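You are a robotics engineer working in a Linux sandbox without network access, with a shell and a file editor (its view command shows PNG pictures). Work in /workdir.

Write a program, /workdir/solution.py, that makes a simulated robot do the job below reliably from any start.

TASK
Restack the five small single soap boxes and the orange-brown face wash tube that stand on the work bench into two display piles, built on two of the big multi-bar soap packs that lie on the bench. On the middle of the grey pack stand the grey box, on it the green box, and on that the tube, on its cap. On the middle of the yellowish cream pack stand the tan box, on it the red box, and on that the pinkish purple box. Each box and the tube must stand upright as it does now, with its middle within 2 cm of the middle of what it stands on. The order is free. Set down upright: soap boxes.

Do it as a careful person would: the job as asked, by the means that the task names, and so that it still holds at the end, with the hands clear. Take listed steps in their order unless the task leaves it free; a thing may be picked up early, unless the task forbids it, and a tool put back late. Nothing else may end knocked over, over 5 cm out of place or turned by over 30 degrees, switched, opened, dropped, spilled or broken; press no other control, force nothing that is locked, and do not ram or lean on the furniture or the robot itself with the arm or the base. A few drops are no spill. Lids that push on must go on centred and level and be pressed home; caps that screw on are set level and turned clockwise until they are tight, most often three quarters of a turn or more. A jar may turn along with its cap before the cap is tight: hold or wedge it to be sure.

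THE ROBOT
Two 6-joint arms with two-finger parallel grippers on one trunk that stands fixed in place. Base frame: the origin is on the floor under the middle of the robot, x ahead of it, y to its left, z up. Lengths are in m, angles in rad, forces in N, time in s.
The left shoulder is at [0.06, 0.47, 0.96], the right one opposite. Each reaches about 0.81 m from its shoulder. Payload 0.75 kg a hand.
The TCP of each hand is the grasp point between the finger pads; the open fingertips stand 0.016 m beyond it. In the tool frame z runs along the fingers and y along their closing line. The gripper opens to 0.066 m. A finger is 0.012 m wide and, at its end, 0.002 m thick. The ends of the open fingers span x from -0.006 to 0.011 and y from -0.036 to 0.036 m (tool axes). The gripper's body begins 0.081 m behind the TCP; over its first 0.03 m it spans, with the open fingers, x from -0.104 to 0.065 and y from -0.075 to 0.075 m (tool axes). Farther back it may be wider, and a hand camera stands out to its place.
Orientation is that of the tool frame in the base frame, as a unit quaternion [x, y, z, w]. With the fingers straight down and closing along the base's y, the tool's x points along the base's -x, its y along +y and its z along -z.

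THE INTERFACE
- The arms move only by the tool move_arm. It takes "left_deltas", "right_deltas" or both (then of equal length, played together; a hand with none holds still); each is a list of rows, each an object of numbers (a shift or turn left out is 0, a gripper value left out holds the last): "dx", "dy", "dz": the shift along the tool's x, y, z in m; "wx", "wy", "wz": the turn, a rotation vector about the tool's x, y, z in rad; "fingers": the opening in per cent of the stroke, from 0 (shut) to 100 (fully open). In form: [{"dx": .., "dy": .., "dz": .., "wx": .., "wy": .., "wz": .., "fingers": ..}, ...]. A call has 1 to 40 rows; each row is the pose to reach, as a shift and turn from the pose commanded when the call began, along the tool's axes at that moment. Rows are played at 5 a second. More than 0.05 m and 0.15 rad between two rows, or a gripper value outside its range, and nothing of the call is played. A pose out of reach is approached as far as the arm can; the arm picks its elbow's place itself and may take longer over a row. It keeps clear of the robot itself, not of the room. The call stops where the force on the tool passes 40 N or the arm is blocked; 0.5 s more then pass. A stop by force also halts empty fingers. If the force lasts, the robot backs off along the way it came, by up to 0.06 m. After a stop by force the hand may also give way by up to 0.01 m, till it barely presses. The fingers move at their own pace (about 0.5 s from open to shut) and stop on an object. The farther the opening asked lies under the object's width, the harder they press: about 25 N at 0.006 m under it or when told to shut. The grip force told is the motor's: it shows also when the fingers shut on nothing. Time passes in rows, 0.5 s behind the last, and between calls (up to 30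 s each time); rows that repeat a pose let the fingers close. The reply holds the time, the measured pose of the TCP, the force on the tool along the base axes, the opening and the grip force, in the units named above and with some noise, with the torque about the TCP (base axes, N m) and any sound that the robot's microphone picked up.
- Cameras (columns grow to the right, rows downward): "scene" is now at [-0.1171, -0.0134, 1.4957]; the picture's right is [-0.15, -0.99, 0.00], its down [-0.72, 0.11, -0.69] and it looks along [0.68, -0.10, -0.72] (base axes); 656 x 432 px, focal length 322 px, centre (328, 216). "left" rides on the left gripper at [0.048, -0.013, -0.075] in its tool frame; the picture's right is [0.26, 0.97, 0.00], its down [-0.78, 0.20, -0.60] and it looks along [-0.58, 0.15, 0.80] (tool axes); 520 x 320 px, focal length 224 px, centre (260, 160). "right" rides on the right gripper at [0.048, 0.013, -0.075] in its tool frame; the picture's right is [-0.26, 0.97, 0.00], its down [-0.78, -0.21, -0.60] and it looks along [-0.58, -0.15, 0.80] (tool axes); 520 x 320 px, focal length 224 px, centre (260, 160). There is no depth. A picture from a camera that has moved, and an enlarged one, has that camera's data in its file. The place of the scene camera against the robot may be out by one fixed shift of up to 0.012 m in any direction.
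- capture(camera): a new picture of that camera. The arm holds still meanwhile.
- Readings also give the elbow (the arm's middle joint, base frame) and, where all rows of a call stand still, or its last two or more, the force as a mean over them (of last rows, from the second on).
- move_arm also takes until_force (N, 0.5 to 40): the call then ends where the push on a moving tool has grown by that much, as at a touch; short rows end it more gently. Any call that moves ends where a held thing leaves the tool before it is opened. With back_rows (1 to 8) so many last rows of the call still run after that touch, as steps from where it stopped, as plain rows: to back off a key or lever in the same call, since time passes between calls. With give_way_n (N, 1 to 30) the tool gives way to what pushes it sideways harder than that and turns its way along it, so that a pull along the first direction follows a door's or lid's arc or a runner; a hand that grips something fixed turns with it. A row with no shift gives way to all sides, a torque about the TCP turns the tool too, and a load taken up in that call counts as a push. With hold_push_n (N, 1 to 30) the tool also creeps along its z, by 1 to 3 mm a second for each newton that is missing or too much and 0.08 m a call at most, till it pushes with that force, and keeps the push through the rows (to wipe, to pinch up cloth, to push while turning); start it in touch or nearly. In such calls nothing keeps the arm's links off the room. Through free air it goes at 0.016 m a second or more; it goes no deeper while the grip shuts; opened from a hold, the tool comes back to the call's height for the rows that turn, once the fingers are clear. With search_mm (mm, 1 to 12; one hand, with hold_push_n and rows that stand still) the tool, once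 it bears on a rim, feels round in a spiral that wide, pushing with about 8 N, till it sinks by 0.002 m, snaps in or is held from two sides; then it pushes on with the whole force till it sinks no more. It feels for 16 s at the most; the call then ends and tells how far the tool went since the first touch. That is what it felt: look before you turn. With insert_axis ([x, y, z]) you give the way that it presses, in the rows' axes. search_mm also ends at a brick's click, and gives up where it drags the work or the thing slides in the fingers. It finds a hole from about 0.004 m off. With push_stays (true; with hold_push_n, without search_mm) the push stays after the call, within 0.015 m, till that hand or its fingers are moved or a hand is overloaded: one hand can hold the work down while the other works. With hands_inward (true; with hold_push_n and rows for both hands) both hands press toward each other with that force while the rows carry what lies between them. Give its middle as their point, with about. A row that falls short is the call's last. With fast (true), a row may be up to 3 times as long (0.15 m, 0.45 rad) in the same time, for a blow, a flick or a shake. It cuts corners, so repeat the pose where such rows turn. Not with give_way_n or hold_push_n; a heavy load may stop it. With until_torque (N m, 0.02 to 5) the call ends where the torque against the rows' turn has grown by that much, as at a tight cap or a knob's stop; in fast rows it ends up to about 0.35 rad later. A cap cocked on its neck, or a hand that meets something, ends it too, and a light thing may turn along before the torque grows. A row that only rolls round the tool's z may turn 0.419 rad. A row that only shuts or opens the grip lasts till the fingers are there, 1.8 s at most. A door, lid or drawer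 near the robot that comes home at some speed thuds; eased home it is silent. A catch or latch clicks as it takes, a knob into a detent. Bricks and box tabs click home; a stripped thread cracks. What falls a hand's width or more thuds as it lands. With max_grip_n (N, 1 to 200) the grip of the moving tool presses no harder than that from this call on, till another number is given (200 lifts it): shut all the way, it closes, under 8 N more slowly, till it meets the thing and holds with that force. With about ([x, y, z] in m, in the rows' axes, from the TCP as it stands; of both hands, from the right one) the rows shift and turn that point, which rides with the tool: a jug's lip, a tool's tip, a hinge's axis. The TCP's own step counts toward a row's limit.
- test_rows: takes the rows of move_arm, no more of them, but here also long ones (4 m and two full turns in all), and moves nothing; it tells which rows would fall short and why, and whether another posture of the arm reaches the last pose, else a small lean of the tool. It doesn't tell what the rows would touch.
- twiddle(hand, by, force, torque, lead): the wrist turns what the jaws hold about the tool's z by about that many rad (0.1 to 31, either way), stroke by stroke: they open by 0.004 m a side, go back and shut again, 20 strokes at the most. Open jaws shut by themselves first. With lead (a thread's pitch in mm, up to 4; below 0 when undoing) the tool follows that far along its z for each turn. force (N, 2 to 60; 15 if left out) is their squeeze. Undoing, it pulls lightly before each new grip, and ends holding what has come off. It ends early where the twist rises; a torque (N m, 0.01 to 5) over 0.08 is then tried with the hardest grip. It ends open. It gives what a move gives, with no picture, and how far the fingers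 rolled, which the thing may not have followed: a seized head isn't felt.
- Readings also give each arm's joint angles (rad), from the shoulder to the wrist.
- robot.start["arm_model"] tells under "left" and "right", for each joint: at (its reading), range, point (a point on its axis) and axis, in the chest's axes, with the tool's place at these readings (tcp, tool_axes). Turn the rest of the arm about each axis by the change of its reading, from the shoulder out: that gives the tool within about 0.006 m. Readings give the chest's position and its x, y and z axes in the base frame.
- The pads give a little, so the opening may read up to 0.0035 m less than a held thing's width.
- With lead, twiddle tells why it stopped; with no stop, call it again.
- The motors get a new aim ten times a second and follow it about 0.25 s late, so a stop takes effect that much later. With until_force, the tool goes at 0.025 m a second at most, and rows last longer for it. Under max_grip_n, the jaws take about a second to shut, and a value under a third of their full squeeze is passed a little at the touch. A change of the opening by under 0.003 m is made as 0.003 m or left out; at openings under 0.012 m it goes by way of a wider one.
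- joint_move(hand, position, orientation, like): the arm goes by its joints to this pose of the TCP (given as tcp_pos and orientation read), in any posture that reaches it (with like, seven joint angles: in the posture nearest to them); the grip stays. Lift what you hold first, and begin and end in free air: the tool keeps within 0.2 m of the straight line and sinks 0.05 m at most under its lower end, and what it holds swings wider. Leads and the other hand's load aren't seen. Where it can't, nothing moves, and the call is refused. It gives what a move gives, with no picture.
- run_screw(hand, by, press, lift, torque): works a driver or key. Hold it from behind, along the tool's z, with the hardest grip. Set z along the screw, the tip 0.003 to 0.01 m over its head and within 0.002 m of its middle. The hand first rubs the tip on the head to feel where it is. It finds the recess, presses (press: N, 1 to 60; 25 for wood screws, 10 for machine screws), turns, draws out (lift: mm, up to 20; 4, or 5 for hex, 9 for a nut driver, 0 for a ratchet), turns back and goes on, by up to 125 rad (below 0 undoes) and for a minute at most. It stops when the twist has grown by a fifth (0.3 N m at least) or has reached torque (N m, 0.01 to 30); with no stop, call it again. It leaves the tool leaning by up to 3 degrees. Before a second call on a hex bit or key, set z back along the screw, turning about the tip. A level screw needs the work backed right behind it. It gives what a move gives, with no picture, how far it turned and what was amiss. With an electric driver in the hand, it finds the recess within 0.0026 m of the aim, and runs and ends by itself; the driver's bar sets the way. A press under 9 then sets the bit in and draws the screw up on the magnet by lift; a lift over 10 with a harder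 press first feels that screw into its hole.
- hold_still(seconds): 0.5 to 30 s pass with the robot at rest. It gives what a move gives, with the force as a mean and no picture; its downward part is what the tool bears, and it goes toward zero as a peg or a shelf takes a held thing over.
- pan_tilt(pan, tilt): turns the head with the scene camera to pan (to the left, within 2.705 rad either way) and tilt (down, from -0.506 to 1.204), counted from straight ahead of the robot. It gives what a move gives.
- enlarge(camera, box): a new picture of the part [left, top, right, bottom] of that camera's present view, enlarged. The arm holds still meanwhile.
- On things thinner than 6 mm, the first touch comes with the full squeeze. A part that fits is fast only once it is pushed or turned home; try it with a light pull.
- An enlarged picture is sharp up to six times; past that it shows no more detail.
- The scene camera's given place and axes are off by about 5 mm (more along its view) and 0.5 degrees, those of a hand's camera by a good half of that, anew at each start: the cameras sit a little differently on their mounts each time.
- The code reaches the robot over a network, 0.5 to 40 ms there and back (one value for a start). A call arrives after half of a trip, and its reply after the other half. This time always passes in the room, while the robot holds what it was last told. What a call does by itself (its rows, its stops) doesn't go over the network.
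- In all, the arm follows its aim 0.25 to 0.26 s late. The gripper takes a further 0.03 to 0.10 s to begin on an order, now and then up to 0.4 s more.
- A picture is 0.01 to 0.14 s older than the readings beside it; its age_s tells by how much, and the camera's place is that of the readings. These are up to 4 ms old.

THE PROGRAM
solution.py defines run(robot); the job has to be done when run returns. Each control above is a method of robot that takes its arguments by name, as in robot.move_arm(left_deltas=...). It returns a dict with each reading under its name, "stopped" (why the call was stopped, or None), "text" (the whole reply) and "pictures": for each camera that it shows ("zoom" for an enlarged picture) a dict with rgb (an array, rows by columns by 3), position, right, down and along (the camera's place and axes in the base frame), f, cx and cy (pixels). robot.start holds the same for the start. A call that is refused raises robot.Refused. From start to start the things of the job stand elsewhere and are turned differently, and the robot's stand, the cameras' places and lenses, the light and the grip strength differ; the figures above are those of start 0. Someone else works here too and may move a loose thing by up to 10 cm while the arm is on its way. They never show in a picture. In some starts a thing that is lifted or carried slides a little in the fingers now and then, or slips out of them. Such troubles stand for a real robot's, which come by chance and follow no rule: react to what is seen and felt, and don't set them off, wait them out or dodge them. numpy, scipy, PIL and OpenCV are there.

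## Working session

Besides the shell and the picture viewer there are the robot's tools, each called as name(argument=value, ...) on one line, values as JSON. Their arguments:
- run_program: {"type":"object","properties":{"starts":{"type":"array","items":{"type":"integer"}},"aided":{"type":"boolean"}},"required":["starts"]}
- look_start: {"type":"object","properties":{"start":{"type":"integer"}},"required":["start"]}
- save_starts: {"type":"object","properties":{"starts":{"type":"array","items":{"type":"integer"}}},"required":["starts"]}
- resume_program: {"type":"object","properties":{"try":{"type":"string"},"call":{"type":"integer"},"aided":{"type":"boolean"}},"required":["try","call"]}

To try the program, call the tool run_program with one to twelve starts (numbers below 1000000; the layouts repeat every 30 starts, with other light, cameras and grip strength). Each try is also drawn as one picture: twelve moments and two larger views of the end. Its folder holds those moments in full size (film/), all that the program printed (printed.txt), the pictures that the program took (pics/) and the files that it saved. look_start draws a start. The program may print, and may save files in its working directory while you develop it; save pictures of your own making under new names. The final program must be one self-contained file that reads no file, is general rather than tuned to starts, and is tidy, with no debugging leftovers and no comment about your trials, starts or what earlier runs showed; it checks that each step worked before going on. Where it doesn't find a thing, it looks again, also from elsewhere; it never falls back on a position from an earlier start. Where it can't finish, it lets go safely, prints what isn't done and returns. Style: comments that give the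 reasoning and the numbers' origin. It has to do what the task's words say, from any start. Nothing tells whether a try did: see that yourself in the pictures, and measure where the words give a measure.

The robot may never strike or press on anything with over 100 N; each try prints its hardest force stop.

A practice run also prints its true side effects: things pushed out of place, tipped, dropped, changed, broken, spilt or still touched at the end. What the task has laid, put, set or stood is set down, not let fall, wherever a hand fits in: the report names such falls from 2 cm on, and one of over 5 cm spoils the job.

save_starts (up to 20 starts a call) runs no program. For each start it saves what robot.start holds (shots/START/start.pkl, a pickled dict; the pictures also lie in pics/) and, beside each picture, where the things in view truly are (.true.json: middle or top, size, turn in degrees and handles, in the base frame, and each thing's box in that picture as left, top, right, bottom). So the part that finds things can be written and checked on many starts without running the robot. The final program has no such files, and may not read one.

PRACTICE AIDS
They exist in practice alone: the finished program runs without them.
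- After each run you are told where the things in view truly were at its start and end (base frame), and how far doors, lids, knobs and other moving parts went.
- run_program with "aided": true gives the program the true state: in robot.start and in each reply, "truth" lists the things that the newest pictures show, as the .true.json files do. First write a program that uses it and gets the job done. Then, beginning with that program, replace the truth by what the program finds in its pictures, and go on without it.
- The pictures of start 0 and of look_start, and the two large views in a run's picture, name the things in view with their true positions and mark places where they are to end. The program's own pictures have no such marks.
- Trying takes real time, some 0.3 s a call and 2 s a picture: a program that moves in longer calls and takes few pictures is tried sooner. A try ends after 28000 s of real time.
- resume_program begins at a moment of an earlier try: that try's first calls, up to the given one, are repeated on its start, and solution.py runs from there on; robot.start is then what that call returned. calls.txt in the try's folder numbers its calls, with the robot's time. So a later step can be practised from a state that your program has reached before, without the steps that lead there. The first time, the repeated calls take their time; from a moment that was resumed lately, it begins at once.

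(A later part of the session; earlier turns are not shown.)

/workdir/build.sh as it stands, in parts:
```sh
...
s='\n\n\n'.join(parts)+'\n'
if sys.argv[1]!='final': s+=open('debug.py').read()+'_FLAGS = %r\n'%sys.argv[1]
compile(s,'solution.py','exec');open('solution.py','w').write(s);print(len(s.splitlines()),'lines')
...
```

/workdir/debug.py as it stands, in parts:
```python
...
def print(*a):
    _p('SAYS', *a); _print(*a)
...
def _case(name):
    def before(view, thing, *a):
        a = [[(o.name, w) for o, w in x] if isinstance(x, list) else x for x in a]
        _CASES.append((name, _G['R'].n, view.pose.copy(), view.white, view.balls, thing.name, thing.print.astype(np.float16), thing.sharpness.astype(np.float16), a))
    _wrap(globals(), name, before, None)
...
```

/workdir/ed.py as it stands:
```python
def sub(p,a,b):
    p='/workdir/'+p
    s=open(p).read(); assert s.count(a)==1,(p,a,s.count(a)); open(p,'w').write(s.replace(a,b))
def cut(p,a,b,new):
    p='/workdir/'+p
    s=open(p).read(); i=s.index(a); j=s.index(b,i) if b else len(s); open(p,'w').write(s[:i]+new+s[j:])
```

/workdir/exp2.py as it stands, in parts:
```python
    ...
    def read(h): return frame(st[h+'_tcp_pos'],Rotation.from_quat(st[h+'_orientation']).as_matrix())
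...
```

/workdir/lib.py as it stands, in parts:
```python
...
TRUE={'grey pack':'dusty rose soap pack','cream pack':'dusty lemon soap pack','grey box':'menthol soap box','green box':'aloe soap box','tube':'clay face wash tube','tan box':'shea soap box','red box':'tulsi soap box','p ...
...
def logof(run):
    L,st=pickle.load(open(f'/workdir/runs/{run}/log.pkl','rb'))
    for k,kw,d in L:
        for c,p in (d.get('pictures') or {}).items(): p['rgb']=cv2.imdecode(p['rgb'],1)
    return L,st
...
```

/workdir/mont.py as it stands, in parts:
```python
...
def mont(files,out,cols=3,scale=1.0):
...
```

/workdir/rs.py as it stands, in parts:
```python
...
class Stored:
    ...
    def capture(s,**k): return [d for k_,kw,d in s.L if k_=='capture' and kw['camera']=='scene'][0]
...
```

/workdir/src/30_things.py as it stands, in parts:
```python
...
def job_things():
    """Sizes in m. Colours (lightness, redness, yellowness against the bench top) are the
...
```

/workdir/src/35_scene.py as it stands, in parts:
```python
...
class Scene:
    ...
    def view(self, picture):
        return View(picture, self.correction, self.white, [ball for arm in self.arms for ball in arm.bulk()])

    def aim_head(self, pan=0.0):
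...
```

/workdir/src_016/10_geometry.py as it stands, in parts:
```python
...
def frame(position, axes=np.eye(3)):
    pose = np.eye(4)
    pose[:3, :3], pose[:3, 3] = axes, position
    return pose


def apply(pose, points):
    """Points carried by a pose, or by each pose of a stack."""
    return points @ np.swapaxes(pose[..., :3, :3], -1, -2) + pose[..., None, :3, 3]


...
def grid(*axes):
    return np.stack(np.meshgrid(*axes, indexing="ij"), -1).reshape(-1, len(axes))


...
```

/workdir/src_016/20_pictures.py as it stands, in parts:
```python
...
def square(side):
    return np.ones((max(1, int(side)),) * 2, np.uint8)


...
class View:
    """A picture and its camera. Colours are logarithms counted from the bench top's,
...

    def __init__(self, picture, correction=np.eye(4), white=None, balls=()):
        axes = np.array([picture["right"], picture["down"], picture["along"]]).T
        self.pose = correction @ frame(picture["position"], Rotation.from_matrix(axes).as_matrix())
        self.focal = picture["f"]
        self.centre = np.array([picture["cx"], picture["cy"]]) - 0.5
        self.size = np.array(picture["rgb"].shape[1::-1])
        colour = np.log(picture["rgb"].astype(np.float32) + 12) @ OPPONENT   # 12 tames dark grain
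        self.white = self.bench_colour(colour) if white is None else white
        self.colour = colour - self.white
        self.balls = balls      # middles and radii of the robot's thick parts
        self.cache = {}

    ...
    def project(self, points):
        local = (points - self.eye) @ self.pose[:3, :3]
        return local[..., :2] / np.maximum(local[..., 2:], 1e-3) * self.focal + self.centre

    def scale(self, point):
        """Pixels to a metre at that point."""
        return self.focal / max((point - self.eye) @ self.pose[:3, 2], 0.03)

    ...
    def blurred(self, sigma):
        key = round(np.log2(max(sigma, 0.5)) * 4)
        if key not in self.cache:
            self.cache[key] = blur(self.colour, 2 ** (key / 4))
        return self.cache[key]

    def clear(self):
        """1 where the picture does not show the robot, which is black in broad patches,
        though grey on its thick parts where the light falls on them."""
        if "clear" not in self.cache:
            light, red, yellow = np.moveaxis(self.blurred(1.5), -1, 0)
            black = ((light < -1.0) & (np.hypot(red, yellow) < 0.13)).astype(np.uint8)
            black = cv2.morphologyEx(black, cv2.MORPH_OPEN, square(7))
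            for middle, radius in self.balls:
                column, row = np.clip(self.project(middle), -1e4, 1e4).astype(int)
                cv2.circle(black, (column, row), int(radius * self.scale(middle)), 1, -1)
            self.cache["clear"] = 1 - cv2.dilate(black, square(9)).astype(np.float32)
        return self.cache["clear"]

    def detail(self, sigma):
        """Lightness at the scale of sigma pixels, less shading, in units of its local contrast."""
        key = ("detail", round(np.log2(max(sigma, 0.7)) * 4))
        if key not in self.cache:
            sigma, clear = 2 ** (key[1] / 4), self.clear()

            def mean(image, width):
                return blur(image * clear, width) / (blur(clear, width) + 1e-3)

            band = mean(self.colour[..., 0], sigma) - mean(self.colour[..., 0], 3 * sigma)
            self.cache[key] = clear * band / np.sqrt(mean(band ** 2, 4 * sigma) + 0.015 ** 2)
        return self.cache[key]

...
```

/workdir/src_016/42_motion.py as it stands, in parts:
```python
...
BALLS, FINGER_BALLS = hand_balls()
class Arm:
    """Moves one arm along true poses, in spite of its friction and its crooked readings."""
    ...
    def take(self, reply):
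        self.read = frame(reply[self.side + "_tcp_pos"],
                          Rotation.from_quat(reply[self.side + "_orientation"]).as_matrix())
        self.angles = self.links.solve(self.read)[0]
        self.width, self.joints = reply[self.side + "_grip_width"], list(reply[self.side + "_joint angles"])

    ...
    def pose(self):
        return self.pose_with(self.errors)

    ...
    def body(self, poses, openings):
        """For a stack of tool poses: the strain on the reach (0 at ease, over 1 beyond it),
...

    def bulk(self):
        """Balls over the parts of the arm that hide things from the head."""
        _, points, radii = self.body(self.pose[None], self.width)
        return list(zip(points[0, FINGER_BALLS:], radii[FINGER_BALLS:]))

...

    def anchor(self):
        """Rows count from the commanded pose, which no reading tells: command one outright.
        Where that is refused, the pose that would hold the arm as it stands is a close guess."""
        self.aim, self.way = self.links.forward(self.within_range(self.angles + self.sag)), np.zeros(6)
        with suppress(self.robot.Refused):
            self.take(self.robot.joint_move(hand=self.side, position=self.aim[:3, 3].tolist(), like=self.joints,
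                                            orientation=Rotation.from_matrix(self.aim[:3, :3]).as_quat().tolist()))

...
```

View /workdir/runs/019_start78/film.png

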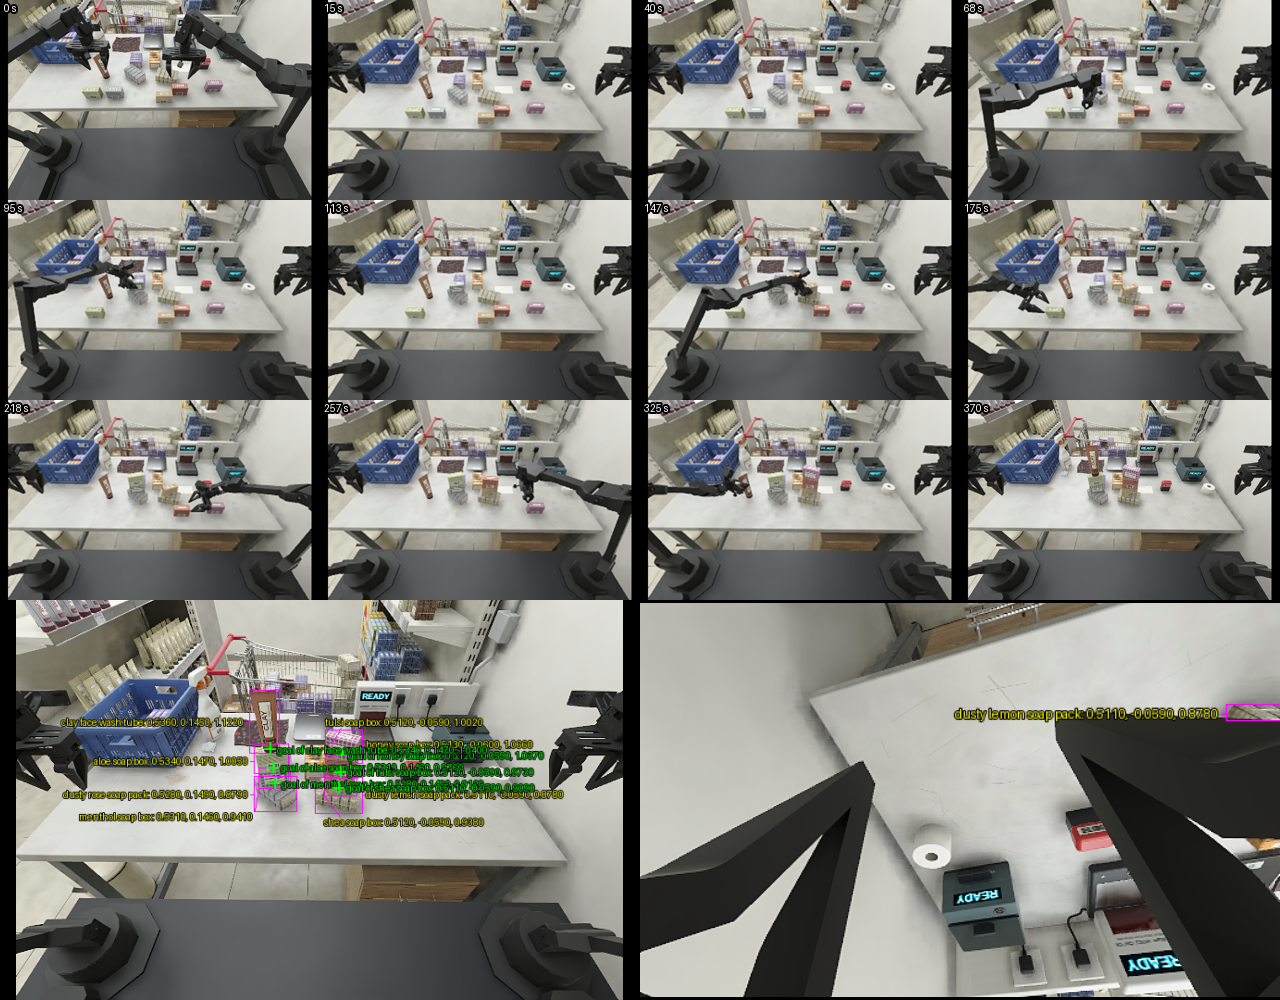

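```bash
cd /workdir && export OMP_NUM_THREADS=1 OPENBLAS_NUM_THREADS=1 && cat rs.py | head -30; cat mont.py; cat > t42.py <<'P'
from lib import *
import sys
ims=[]
for run,ns in (('019_start73',(61,64,68,71)),('018_start47',(180,186))):
    L=logof(run); L=L[0] if isinstance(L,tuple) else L
    for n in ns:
        m=n-1
        while not (L[m][0]=='capture' and L[m][1]['camera']!='scene'): m-=1
        p=list(L[m][2]['pictures'].values())[0]; v=View(p)
        print(run,m,v.white, np.percentile(v.colour[...,0],[5,25,50,75,95]).round(2))
        im=p['rgb'].copy(); ims.append(im.copy()); im[v.clear()<1,0]=160; ims.append(im)
mont(ims,'pics/a.png',4,0.8)
P
python t42.py
```

```text
# rebuild a Scene from a logged run: survey replayed from stored pictures, poses from truth at call n
from lib import *
import re
np.set_printoptions(suppress=True,linewidth=200,precision=2)
class Stored:
    def __init__(s,L): s.L=L;s.lo,s.hi=0,0
    def window(s,lo,hi): s.lo,s.hi=lo,hi
    def pan_tilt(s,**k):pass
    def hold_still(s,**k):pass
    def capture(s,**k): return [d for k_,kw,d in s.L if k_=='capture' and kw['camera']=='scene'][0]
    def enlarge(s,camera,box):
        c=s.capture()['pictures']['scene'];k=656/(box[2]-box[0]);o=dict(c,f=c['f']*k,cx=(c['cx']-box[0])*k,cy=(c['cy']-box[1])*k)
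        out=np.zeros((432,656,3),np.uint8)
        P=[d['pictures']['zoom'] for k_,kw,d in s.L[s.lo-1:s.hi] if k_=='enlarge']
        for p in [c]+sorted([p for p in P if k>3 or p['f']<c['f']*2.5],key=lambda p:p['f']):
            a=o['f']/p['f'];M=np.array([[a,0,o['cx']-.5-a*(p['cx']-.5)],[0,a,o['cy']-.5-a*(p['cy']-.5)]])
            cv2.warpAffine(p['rgb'],M,(656,432),out,cv2.INTER_CUBIC,cv2.BORDER_TRANSPARENT)
        s.last=out
        return {'pictures':{'zoom':dict(o,rgb=out)}}
def truth_at(L,n):
    T={}
    for k,kw,d in L[:n]:
        if d.get('pictures'): T.update({t['name']:t for t in d.get('truth',[])})
    return {k:T[v] for k,v in TRUE.items() if v in T}
def scene_of(run):
    L,_=logof(run);R=Stored(L);first=[n for n,(k,kw,d) in enumerate(L,1) if k=='enlarge'][0]
    last=[n for n,(k,kw,d) in enumerate(L,1) if n>first and k!='enlarge'][0]
    R.window(first,last);S=Scene(R,[]);S.aim_head();S.first_survey();T=truth_at(L,last)
    S.off=np.mean([t.position-T[n]['centre'] for n,t in S.things.items()],0)*[1,1,0]
    return S,R,L
import sys
from PIL import Image
def mont(files,out,cols=3,scale=1.0):
    ims=[Image.open(f).convert('RGB') if isinstance(f,str) else Image.fromarray(f) for f in files]
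    w=int(max(i.width for i in ims)*scale);h=int(max(i.height for i in ims)*scale)
    rows=(len(ims)+cols-1)//cols
    M=Image.new('RGB',(w*cols,h*rows))
    for k,i in enumerate(ims):
        if scale!=1: i=i.resize((int(i.width*scale),int(i.height*scale)),Image.LANCZOS)
        M.paste(i,(w*(k%cols),h*(k//cols)))
    M.save(out)
if __name__=='__main__':
    mont(sys.argv[4:],sys.argv[1],int(sys.argv[2]),float(sys.argv[3]))
019_start73 60 [5.3528566  0.02055834 0.031297  ] [-1.98 -1.61 -0.33 -0.12  0.04]
019_start73 63 [5.3835115  0.02265805 0.02951483] [-2.08 -1.53 -0.46 -0.08  0.04]
019_start73 67 [5.270699   0.02405335 0.03181915] [-2.05 -1.51 -0.78 -0.05  0.08]
019_start73 70 [5.2303324  0.02285255 0.03400974] [-2.   -1.54 -1.25 -0.25  0.11]
018_start47 179 [ 5.3229923e+00 -1.0367128e-02  2.3124884e-03] [-1.92 -1.49 -0.46 -0.06  0.05]
018_start47 185 [ 5.2433376  -0.00694183  0.00817306] [-1.99 -1.53 -0.55 -0.11  0.07]
```

View /workdir/pics/a.png

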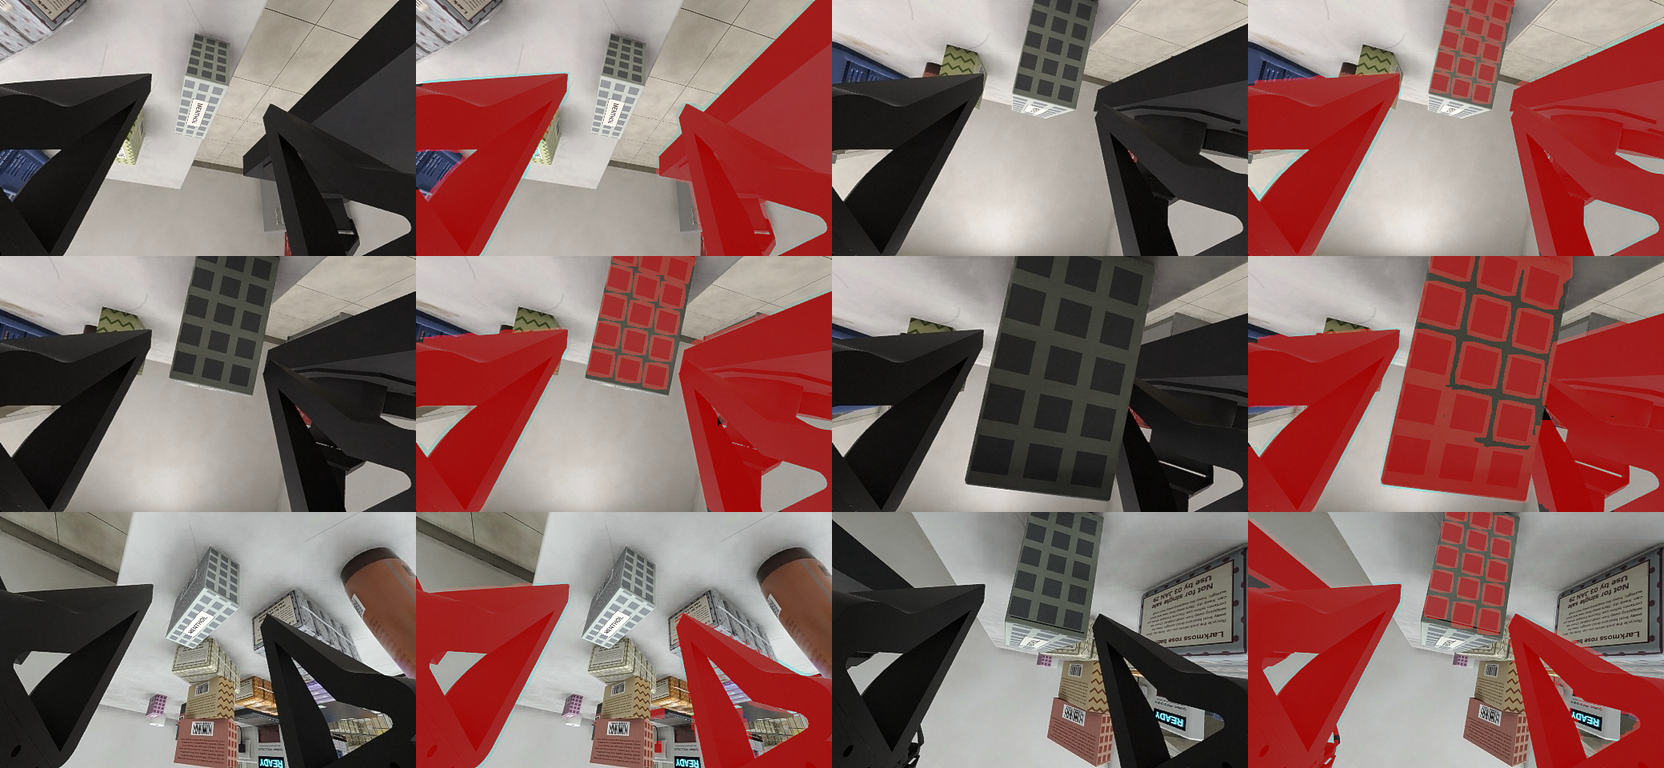

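```bash
cd /workdir && export OMP_NUM_THREADS=1 OPENBLAS_NUM_THREADS=1 && cat > t43.py <<'P'
# how much of the grey box / tube is masked as robot in head close-ups while arms are parked
from lib import *
import sys,os
ims=[]
for run in sorted(os.listdir('runs')):
    if run[:3] not in('012','018','019','016'): continue
    L=logof(run)[0]; white=None; res=[]; cam=None
    for n,(k,kw,d) in enumerate(L):
        if k=='capture' and kw['camera']=='scene': white=View(d['pictures']['scene']).white
        if k!='enlarge' or max(d['left_tcp_pos'][0],d['right_tcp_pos'][0])>0.3 or min(d['left_tcp_pos'][1],-d['right_tcp_pos'][1])<0.42: continue
        p=d['pictures']['zoom']
        if p['f']<1200: continue
        for t in d['truth']:
            if t['name'] in (TRUE['grey box'],TRUE['grey pack'],TRUE['tube']):
                v=View(p,white=white); c=v.project(np.array(t['centre']))
                if np.abs(c-v.size/2).max()<50:
                    m=np.zeros(v.size[::-1],np.uint8); th=job_things()['grey box'] if 0 else None
                    r=int(0.04*v.scale(np.array(t['centre']))); c=c.astype(int)
                    s=1-v.clear()[max(c[1]-r,0):c[1]+r,max(c[0]-r,0):c[0]+r].mean(); res.append((round(float(s),2),n,t['name'][:10]))
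    res.sort(reverse=True); print(run,res[:3])
    if res and res[0][0]>0.08:
        p=L[res[0][1]][2]['pictures']['zoom']; v=View(p,white=white); im=p['rgb'].copy(); im[v.clear()<1,0]=200; ims.append(im)
if ims: mont(ims,'pics/a.png',4,0.55)
P
python t43.py
```

```text
Traceback (most recent call last):
  File "/workdir/t43.py", line 10, in <module>
    if k!='enlarge' or max(d['left_tcp_pos'][0],d['right_tcp_pos'][0])>0.3 or min(d['left_tcp_pos'][1],-d['right_tcp_pos'][1])<0.42: continue
                           ~^^^^^^^^^^^^^^^^
KeyError: 'left_tcp_pos'
```

```bash
cd /workdir && export OMP_NUM_THREADS=1 OPENBLAS_NUM_THREADS=1 && python - <<'P'
from ed import *
sub('t43.py',"        if k!='enlarge' or max(d['left_tcp_pos'][0],d['right_tcp_pos'][0])>0.3 or min(d['left_tcp_pos'][1],-d['right_tcp_pos'][1])<0.42: continue","        if 'left_tcp_pos' in d: e=d\n        if k!='enlarge' or max(e['left_tcp_pos'][0],e['right_tcp_pos'][0])>0.3 or min(e['left_tcp_pos'][1],-e['right_tcp_pos'][1])<0.42: continue")
P
python t43.py
```

```text
012_start10 [(0.08, 198, 'dusty rose'), (0.07, 392, 'dusty rose'), (0.07, 345, 'dusty rose')]
012_start11 [(0.11, 360, 'menthol so'), (0.11, 259, 'menthol so'), (0.11, 207, 'menthol so')]
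012_start17 [(0.0, 893, 'menthol so'), (0.0, 892, 'dusty rose'), (0.0, 872, 'menthol so')]
012_start2 [(0.15, 127, 'dusty rose'), (0.15, 75, 'dusty rose'), (0.15, 26, 'dusty rose')]
012_start22 [(0.0, 345, 'menthol so'), (0.0, 344, 'dusty rose'), (0.0, 342, 'clay face ')]
012_start3 [(0.0, 359, 'menthol so'), (0.0, 358, 'dusty rose'), (0.0, 356, 'clay face ')]
016_start36 [(0.06, 1066, 'clay face '), (0.05, 1068, 'dusty rose'), (0.04, 1020, 'dusty rose')]
016_start39 [(0.11, 668, 'dusty rose'), (0.11, 638, 'dusty rose'), (0.11, 607, 'dusty rose')]
016_start42 [(0.16, 408, 'dusty rose'), (0.16, 80, 'dusty rose'), (0.16, 16, 'dusty rose')]
016_start44 [(0.21, 578, 'dusty rose'), (0.21, 528, 'dusty rose'), (0.21, 476, 'dusty rose')]
018_start47 [(0.0, 511, 'menthol so'), (0.0, 510, 'dusty rose'), (0.0, 508, 'clay face ')]
019_start72 [(0.06, 17, 'dusty rose'), (0.05, 26, 'menthol so'), (0.05, 25, 'dusty rose')]
019_start73 [(0.03, 103, 'clay face '), (0.03, 25, 'clay face '), (0.02, 365, 'menthol so')]
019_start75 [(0.0, 348, 'menthol so'), (0.0, 347, 'dusty rose'), (0.0, 345, 'clay face ')]
019_start76 [(0.04, 361, 'dusty rose'), (0.04, 315, 'dusty rose'), (0.04, 262, 'dusty rose')]
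019_start78 [(0.0, 384, 'menthol so'), (0.0, 383, 'dusty rose'), (0.0, 381, 'clay face ')]
019_start79 [(0.01, 27, 'menthol so'), (0.01, 19, 'menthol so'), (0.0, 371, 'menthol so')]
```

View /workdir/pics/a.png

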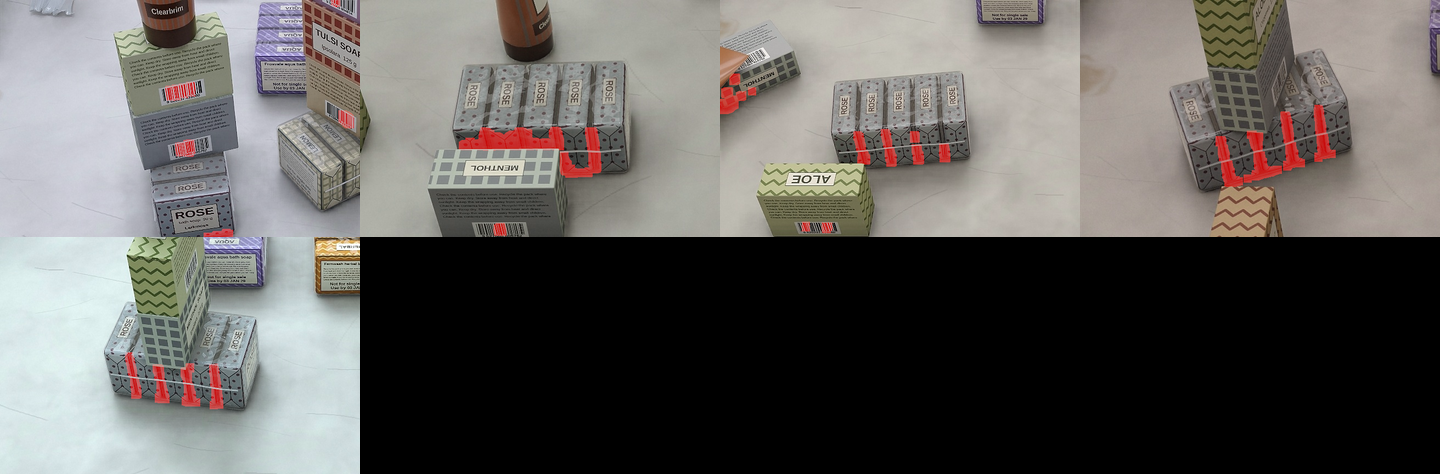

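```bash
cd /workdir && export OMP_NUM_THREADS=1 OPENBLAS_NUM_THREADS=1 && python - <<'P'
from ed import *
import re,glob
sub('src/20_pictures.py',"white=None, balls=()):","white=None):")
sub('src/20_pictures.py',"        self.balls = balls      # middles and radii of the robot's thick parts\n","        self.clear = np.ones(self.size[::-1], np.float32)       # 0 where the robot is in the way\n")
cut('src/20_pictures.py',"    def clear(self):","    def detail(",'''    def discs(self, middles, radii):
        """A picture that is 1 on these balls."""
        image = np.zeros(self.size[::-1], np.uint8)
        for middle, radius in zip(middles, radii):
            column, row = np.clip(self.project(middle), -1e4, 1e4).astype(int)
            cv2.circle(image, (column, row), int(radius * self.scale(middle)), 1, -1)
        return image

    def mask_robot(self, possible, certain=0):
        """The robot is black in broad patches. So are bar codes and print in the shade,
        so black counts only in the part of the picture where the robot possibly is."""
        light, red, yellow = np.moveaxis(self.blurred(1.5), -1, 0)
        black = ((light < -1.0) & (np.hypot(red, yellow) < 0.13)).astype(np.uint8)
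        black = cv2.morphologyEx(black, cv2.MORPH_OPEN, square(7))
        self.clear *= 1 - cv2.dilate(black & possible | certain, square(9))

''')
for f in glob.glob('src/*.py'):
    s=open(f).read(); open(f,'w').write(s.replace('.clear()','.clear'))
sub('src/35_scene.py',"        return View(picture, self.correction, self.white, [ball for arm in self.arms for ball in arm.bulk()])\n",
'''        view = View(picture, self.correction, self.white)
        for arm in self.arms:
            arm.mask_in(view)
        return view
''')
cut('src/42_motion.py',"    def bulk(self):","    def anchor(",'''    def mask_in(self, view):
        """Mark what the arm hides from the head. Its thick parts are grey where the light falls
        on them, so they are marked whatever their colour."""
        _, (points,), radii = self.body(self.pose[None], self.width)
        upper_arm = np.linspace(points[-1], self.links.shoulder, 8)
        view.mask_robot(view.discs(points, radii + 0.03) | view.discs(upper_arm, [0.08] * 8),
                        view.discs(points[FINGER_BALLS:], radii[FINGER_BALLS:]))

    def view(self):
        """A picture from the hand's camera, which sees freely between the fingertips and past them."""
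        picture = self.robot.capture(camera=self.side)["pictures"][self.side]
        view = View(picture, self.pose @ frame(self.errors[9:]) @ np.linalg.inv(self.read))
        fingers = np.zeros(view.size[::-1], np.uint8)
        for side in (-1, 1):
            corners = grid([-0.3, 0.016], side * np.array([self.width / 2 - 0.003, 0.2]), [0.018])
            cv2.fillConvexPoly(fingers, cv2.convexHull(view.project(apply(self.pose, corners)).astype(np.int32)), 1)
        view.mask_robot(fingers)
        return view

''')
sub('debug.py',"view.white, view.balls,","view.white, np.packbits(view.clear > 0),")
P
cat > t44.py <<'P'
from lib import *
ims=[]
class Rb: Refused=KeyError
for run,ns,hs in (('019_start73',(64,71,74),(76,84,336)),('018_start47',(186,428,482),(200,440,485))):
    L,st=logof(run); r=Rb(); r.start=st; arms={s:Arm(r,s) for s in('left','right')}
    def state(m):
        while 'left_tcp_pos' not in L[m][2]: m-=1
        for a in arms.values(): a.take(L[m][2])
    white=[View(d['pictures']['scene']).white for k,kw,d in L if k=='capture' and kw['camera']=='scene'][0]
    for n in ns+hs:
        m=n-1
        while not ((L[m][0]=='capture' and L[m][1]['camera']!='scene') if n in ns else L[m][0]=='enlarge'): m-=1
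        state(m); p=list(L[m][2]['pictures'].values())[0]
        if n in ns: r.capture=lambda **k:L[m][2]; v=arms[L[m][1]['camera']].view()
        else:
            v=View(p,white=white)
            for a in arms.values(): a.mask_in(v)
        im=p['rgb'].copy(); im[v.clear<1,0]=160; ims.append(cv2.resize(im,(520,320)))
mont(ims,'pics/a.png',3,0.8)
P
python t44.py; grep -n "balls\|bulk" src/*.py | grep -v '"""'
```

```text
src/42_motion.py:16:def hand_balls():
src/42_motion.py:29:BALLS, FINGER_BALLS = hand_balls()
```

View /workdir/pics/a.png

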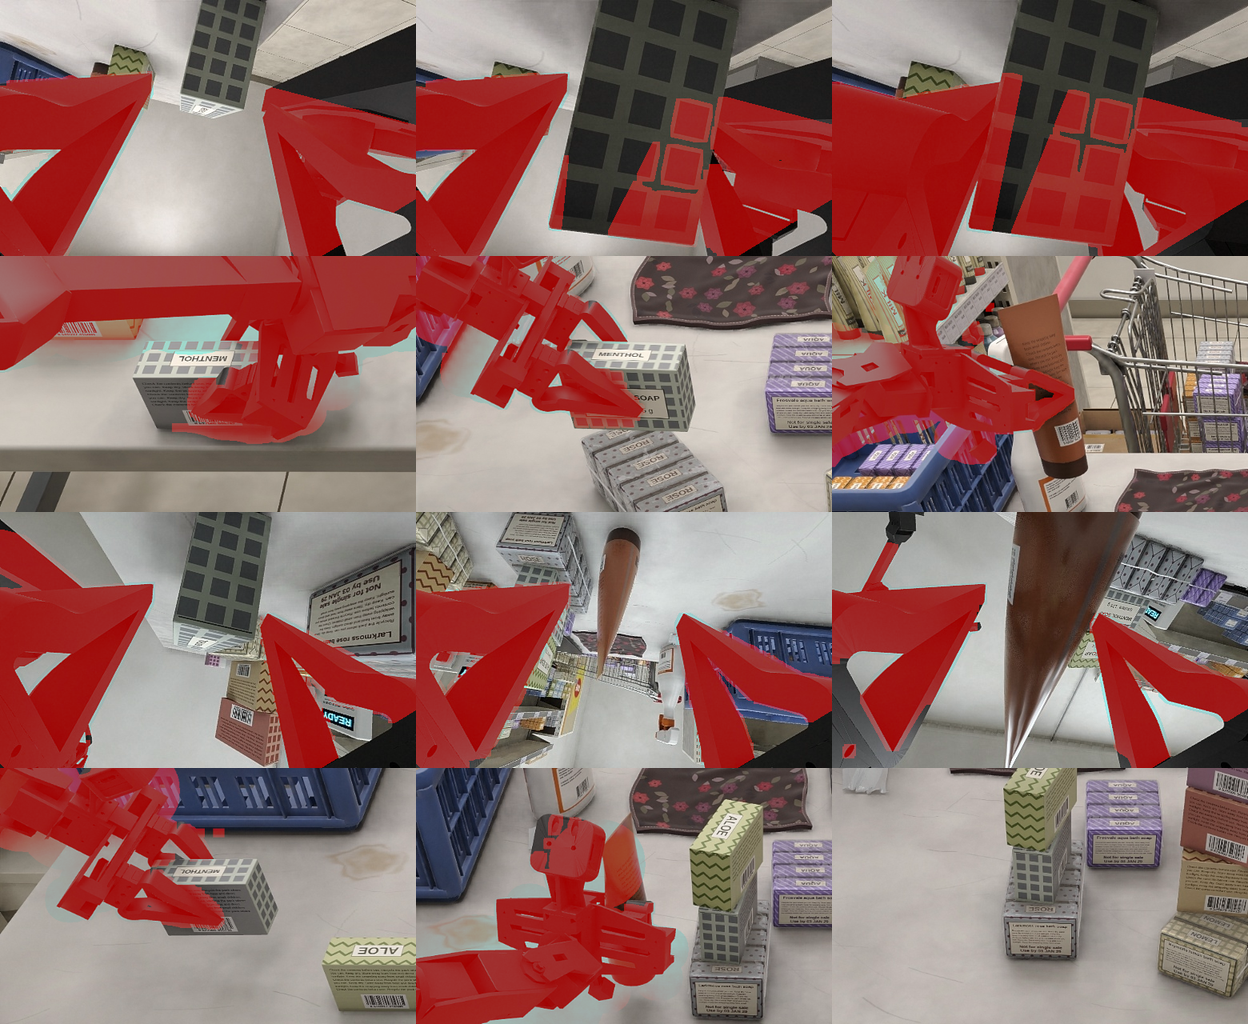

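```bash
cd /workdir && export OMP_NUM_THREADS=1 OPENBLAS_NUM_THREADS=1 && python - <<'P'
from ed import *
sub('src/42_motion.py',"""            corners = grid([-0.3, 0.016], side * np.array([self.width / 2 - 0.003, 0.2]), [0.018])
""","""            corners = np.array([(x, side * y, z) for x, z in ((0.016, 0.018), (-0.012, 0.018), (-0.045, -0.07))
                                for y in (self.width / 2 - 0.003, 0.2)])
""")
sub('src/42_motion.py',"radii + 0.03)","radii + 0.04)")
P
python t44.py; python t10.py
```

```text
0 score [1.4, 1.28, 1.3, 1.17, 1.22, 1.24, 1.14, 1.24] err z -0.4 tilt 0.04 max 0.5 [-0.86, 0.67] 10s
1 score [1.48, 1.32, 1.34, 1.22, 1.31, 1.04, 1.16, 1.27] err z 0.5 tilt 0.12 max 1.0 [-0.73, 0.79] 12s
2 score [1.44, 1.12, 1.21, 1.23, 1.18, 1.05, 0.98, 1.25] err z 0.7 tilt 0.14 max 0.6 [-0.83, 0.69] 9s
3 score [1.49, 1.35, 1.37, 1.3, 1.24, 1.1, 1.19, 1.25] err z -0.0 tilt 0.07 max 0.9 [-0.73, 0.79] 10s
4 score [1.48, 1.12, 1.32, 1.24, 1.32, 1.25, 1.18, 1.3] err z 0.3 tilt 0.14 max 0.9 [-0.83, 0.69] 11s
5 score [1.47, 1.28, 1.25, 1.32, 1.22, 1.16, 1.22, 1.29] err z -1.0 tilt 0.22 max 1.4 [-0.83, 0.7] 9s
6 score [1.46, 1.32, 1.22, 1.07, 1.04, 1.12, 1.24, 1.37] err z -0.3 tilt 0.11 max 0.6 [-0.83, 0.71] 9s
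7 score [1.42, 1.27, 1.3, 1.19, 1.2, 1.04, 1.03, 1.36] err z 0.4 tilt 0.10 max 0.8 [-0.82, 0.72] 10s
8 score [1.49, 1.27, 1.26, 1.23, 1.35, 0.93, 1.12, 1.19] err z -0.7 tilt 0.08 max 0.9 [-0.88, 0.64] 11s
9 score [1.45, 1.35, 1.4, 1.32, 1.44, 1.2, 1.1, 1.36] err z 1.0 tilt 0.09 max 0.7 [-0.77, 0.75] 8s
10 score [1.39, 1.33, 1.26, 1.22, 1.25, 1.08, 1.18, 1.32] err z -0.4 tilt 0.16 max 0.4 [-0.68, 0.84] 8s
11 score [1.46, 1.26, 1.37, 1.35, 1.04, 1.11, 1.19, 1.23] err z 0.3 tilt 0.11 max 0.9 [-0.78, 0.74] 9s
```

View /workdir/pics/a.png

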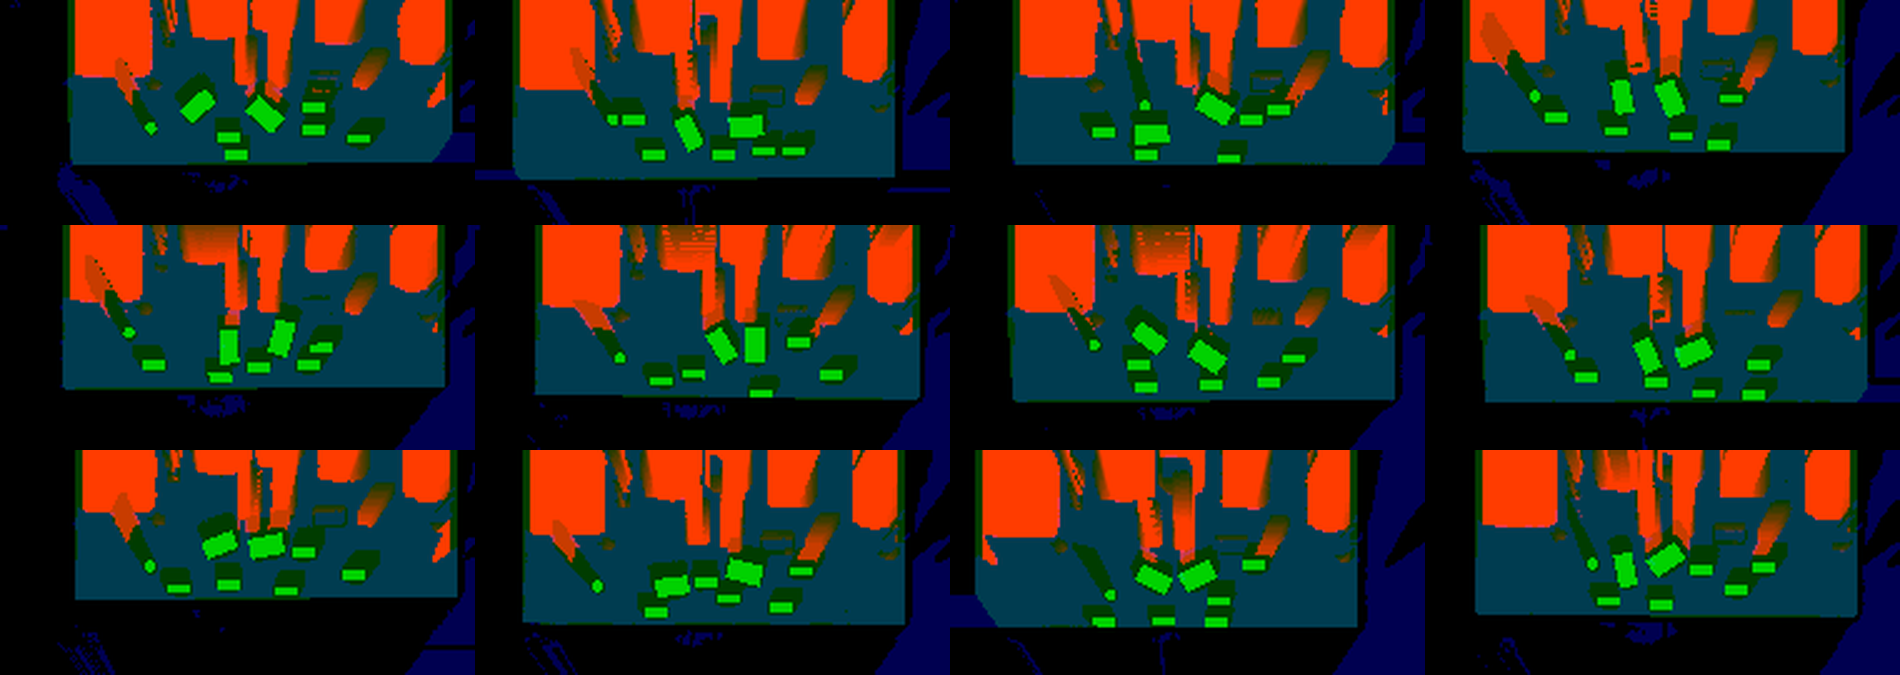

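```bash
cd /workdir && export OMP_NUM_THREADS=1 OPENBLAS_NUM_THREADS=1 && python t44.py && python -c "
from PIL import Image
i=Image.open('pics/a.png'); w,h=i.size; o=Image.new('RGB',(w,h//2)); o.paste(i.crop((0,0,w,h//4)),(0,0)); o.paste(i.crop((0,h//2,w,3*h//4)),(0,h//4)); o.save('pics/b.png')"; (python t36.py 0 > a.txt 2>&1 &); python t36.py 1 > b.txt 2>&1; sleep 20; cat a.txt b.txt | cut -c1-140
```

```text
014_start31 89 tube tilt 0 true 1.57 false 0.00 [-0.4, 0.4, 0.0] 0 2s [-0.0, -0.0, 1.0] True
014_start31 126 grey box tilt 0 true 1.35 false 0.00 [0.1, 0.1, -0.3] 0 1s [-0.0, 0.0, 1.0] True
014_start31 171 tan box tilt 90 true 1.34 false 0.84 [1.3, 0.3, -0.2] 90 4s [-0.5, 0.9, -0.0] True
014_start36 90 tube tilt 95 true 1.17 false 0.55 [-5.6, -2.4, 2.8] 93 4s [-0.9, 0.4, -0.1] True
014_start36 135 grey box tilt 0 true 1.35 false 0.00 [-3.1, 0.2, -0.3] 0 2s [-0.0, 0.0, 1.0] True
014_start36 189 tan box tilt 90 true 1.13 false 0.70 [-0.0, 0.2, 0.2] 90 13s [0.9, 0.4, 0.0] True
015_start36 90 tube tilt 95 true 1.23 false 0.50 [-3.5, 0.4, 1.6] 95 4s [0.4, 0.9, -0.1] True
015_start36 143 grey box tilt 0 true 1.46 false 0.00 [-2.4, 1.2, -0.3] 0 2s [0.0, -0.0, 1.0] True
015_start36 201 tan box tilt 0 true 1.81 false 0.00 [-0.7, 0.3, -0.3] 0 2s [0.0, 0.0, 1.0] True
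015_start36 261 grey box tilt 0 true 1.44 false 0.00 [-2.6, 0.6, -0.3] 0 2s [0.0, -0.0, 1.0] True
015_start36 572 purple box tilt 0 true 1.56 false 0.95 [1.5, -0.6, -0.6] 0 3s [0.0, -0.0, 1.0] True
015_start42 83 tube tilt 27 true 0.00 false 1.33 [11.4, 5.1, -7.0] 0 2s [0.0, 0.0, 1.0] True
015_start42 115 grey box tilt 0 true 1.50 false 0.00 [0.8, 0.3, -0.3] 0 2s [-0.0, -0.0, 1.0] True
015_start42 118 tube tilt 12 true 0.00 false 1.25 [19.1, 4.5, -2.0] 0 2s [-0.0, 0.0, 1.0] True
015_start42 184 tan box tilt 0 true 1.35 false 0.00 [-0.0, 0.1, -0.3] 0 2s [-0.0, -0.0, 1.0] True
016_start36 106 tan box tilt 90 true 1.12 false 0.75 [-2.9, -0.8, 0.2] 90 7s [0.3, 0.9, 0.0] True
016_start36 156 grey box tilt 90 true 1.12 false 0.77 [-2.5, -0.4, 0.2] 90 7s [0.4, 0.9, 0.0] True
016_start36 209 tube tilt 95 true 1.19 false 0.55 [-4.5, -0.5, 2.0] 95 5s [-0.6, -0.8, -0.1] True
016_start36 354 red box tilt 0 true 1.98 false 0.00 [1.8, -0.9, -0.3] 0 1s [-0.0, -0.0, 1.0] True
016_start36 595 grey box tilt 0 true 1.09 false 0.76 [0.8, 1.2, -1.3] 0 14s [-0.0, -0.0, 1.0] True
016_start36 703 grey box tilt 0 true 1.20 false 0.79 [1.1, 0.8, -1.3] 0 3s [-0.0, -0.0, 1.0] True
016_start36 789 tube tilt 95 true 1.13 false 0.52 [-3.9, -0.8, 2.3] 94 7s [-0.7, -0.7, -0.1] True
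016_start36 799 grey box tilt 90 true 0.98 false 0.78 [-0.8, 0.2, 0.2] 90 7s [-1.0, 0.3, -0.0] True
016_start36 923 grey box tilt 90 true 1.37 false 0.84 [-3.6, 0.7, -0.2] 90 3s [-0.5, -0.9, -0.0] True
016_start42 102 tan box tilt 90 true 1.38 false 1.00 [-0.8, -0.2, 0.2] 90 9s [-0.9, 0.4, -0.0] True
016_start42 149 grey box tilt 90 true 0.92 false 0.75 [2.6, 0.4, 0.2] 90 3s [0.1, 1.0, -0.0] True
016_start42 190 tube tilt 95 true 1.04 false 0.94 [0.1, -0.4, 1.7] 95 13s [-0.3, 1.0, -0.1] True
016_start42 262 grey box tilt 90 true 1.26 false 0.86 [2.6, 0.5, -0.2] 90 3s [-0.5, -0.9, -0.0] True
014_start35 89 tube tilt 0 true 1.38 false 0.00 [4.9, 0.7, 0.0] 0 2s [-0.0, -0.0, 1.0] True
014_start35 132 grey box tilt 0 true 1.37 false 0.00 [3.7, -0.2, -0.3] 0 2s [-0.0, 0.0, 1.0] True
014_start35 176 tan box tilt 90 true 1.28 false 0.88 [-2.6, 0.6, -0.2] 90 6s [-0.5, 0.9, -0.0] True
014_start39 89 tube tilt 95 true 1.47 false 1.04 [-2.6, 0.2, 1.4] 96 6s [-0.6, 0.8, -0.1] True
014_start39 140 grey box tilt 0 true 1.26 false 0.00 [0.1, 0.4, -0.3] 0 1s [-0.0, 0.0, 1.0] True
014_start39 198 tan box tilt 90 true 1.25 false 0.84 [0.7, 0.4, -0.2] 90 5s [-0.5, 0.9, 0.0] True
015_start39 86 tube tilt 29 true 0.00 false 0.93 [29.8, 2.2, -51.5] 109 12s [0.6, 0.7, -0.3] True
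015_start39 148 grey box tilt 0 true 1.36 false 0.00 [0.4, 0.8, -0.3] 0 1s [-0.0, -0.0, 1.0] True
015_start39 152 tube tilt 95 true 0.91 false 0.85 [-0.3, -1.7, 1.5] 95 32s [0.6, -0.8, -0.1] True
015_start39 203 tan box tilt 0 true 1.34 false 0.00 [0.7, -0.0, -0.3] 0 1s [-0.0, -0.0, 1.0] True
015_start44 89 tube tilt 95 true 1.33 false 0.54 [-3.1, -1.6, 1.1] 96 4s [0.6, 0.8, -0.1] True
015_start44 111 grey pack tilt 0 true 1.57 false 0.00 [-0.1, -0.4, 0.0] 0 2s [-0.0, -0.0, 1.0] True
016_start39 107 tan box tilt 90 true 0.96 false 0.78 [0.9, 0.5, 0.2] 90 12s [0.9, -0.4, 0.0] True
016_start39 158 grey box tilt 90 true 1.04 false 0.81 [-1.3, -0.2, 0.2] 90 3s [0.8, 0.6, 0.0] True
016_start39 210 tube tilt 80 true 1.09 false 1.09 [-8.0, 9.9, -7.2] 109 22s [0.9, -0.0, -0.3] True
016_start44 100 grey box tilt 90 true 1.05 false 0.80 [-0.4, -0.1, 0.2] 90 6s [-0.6, -0.8, 0.0] False
016_start44 140 tube tilt 95 true 1.18 false 0.96 [-3.6, -2.9, 2.6] 94 7s [-0.0, -1.0, -0.1] True
016_start44 226 grey box tilt 90 true 1.08 false 0.99 [0.6, -0.8, -0.2] 90 17s [-1.0, 0.0, -0.0] False
```

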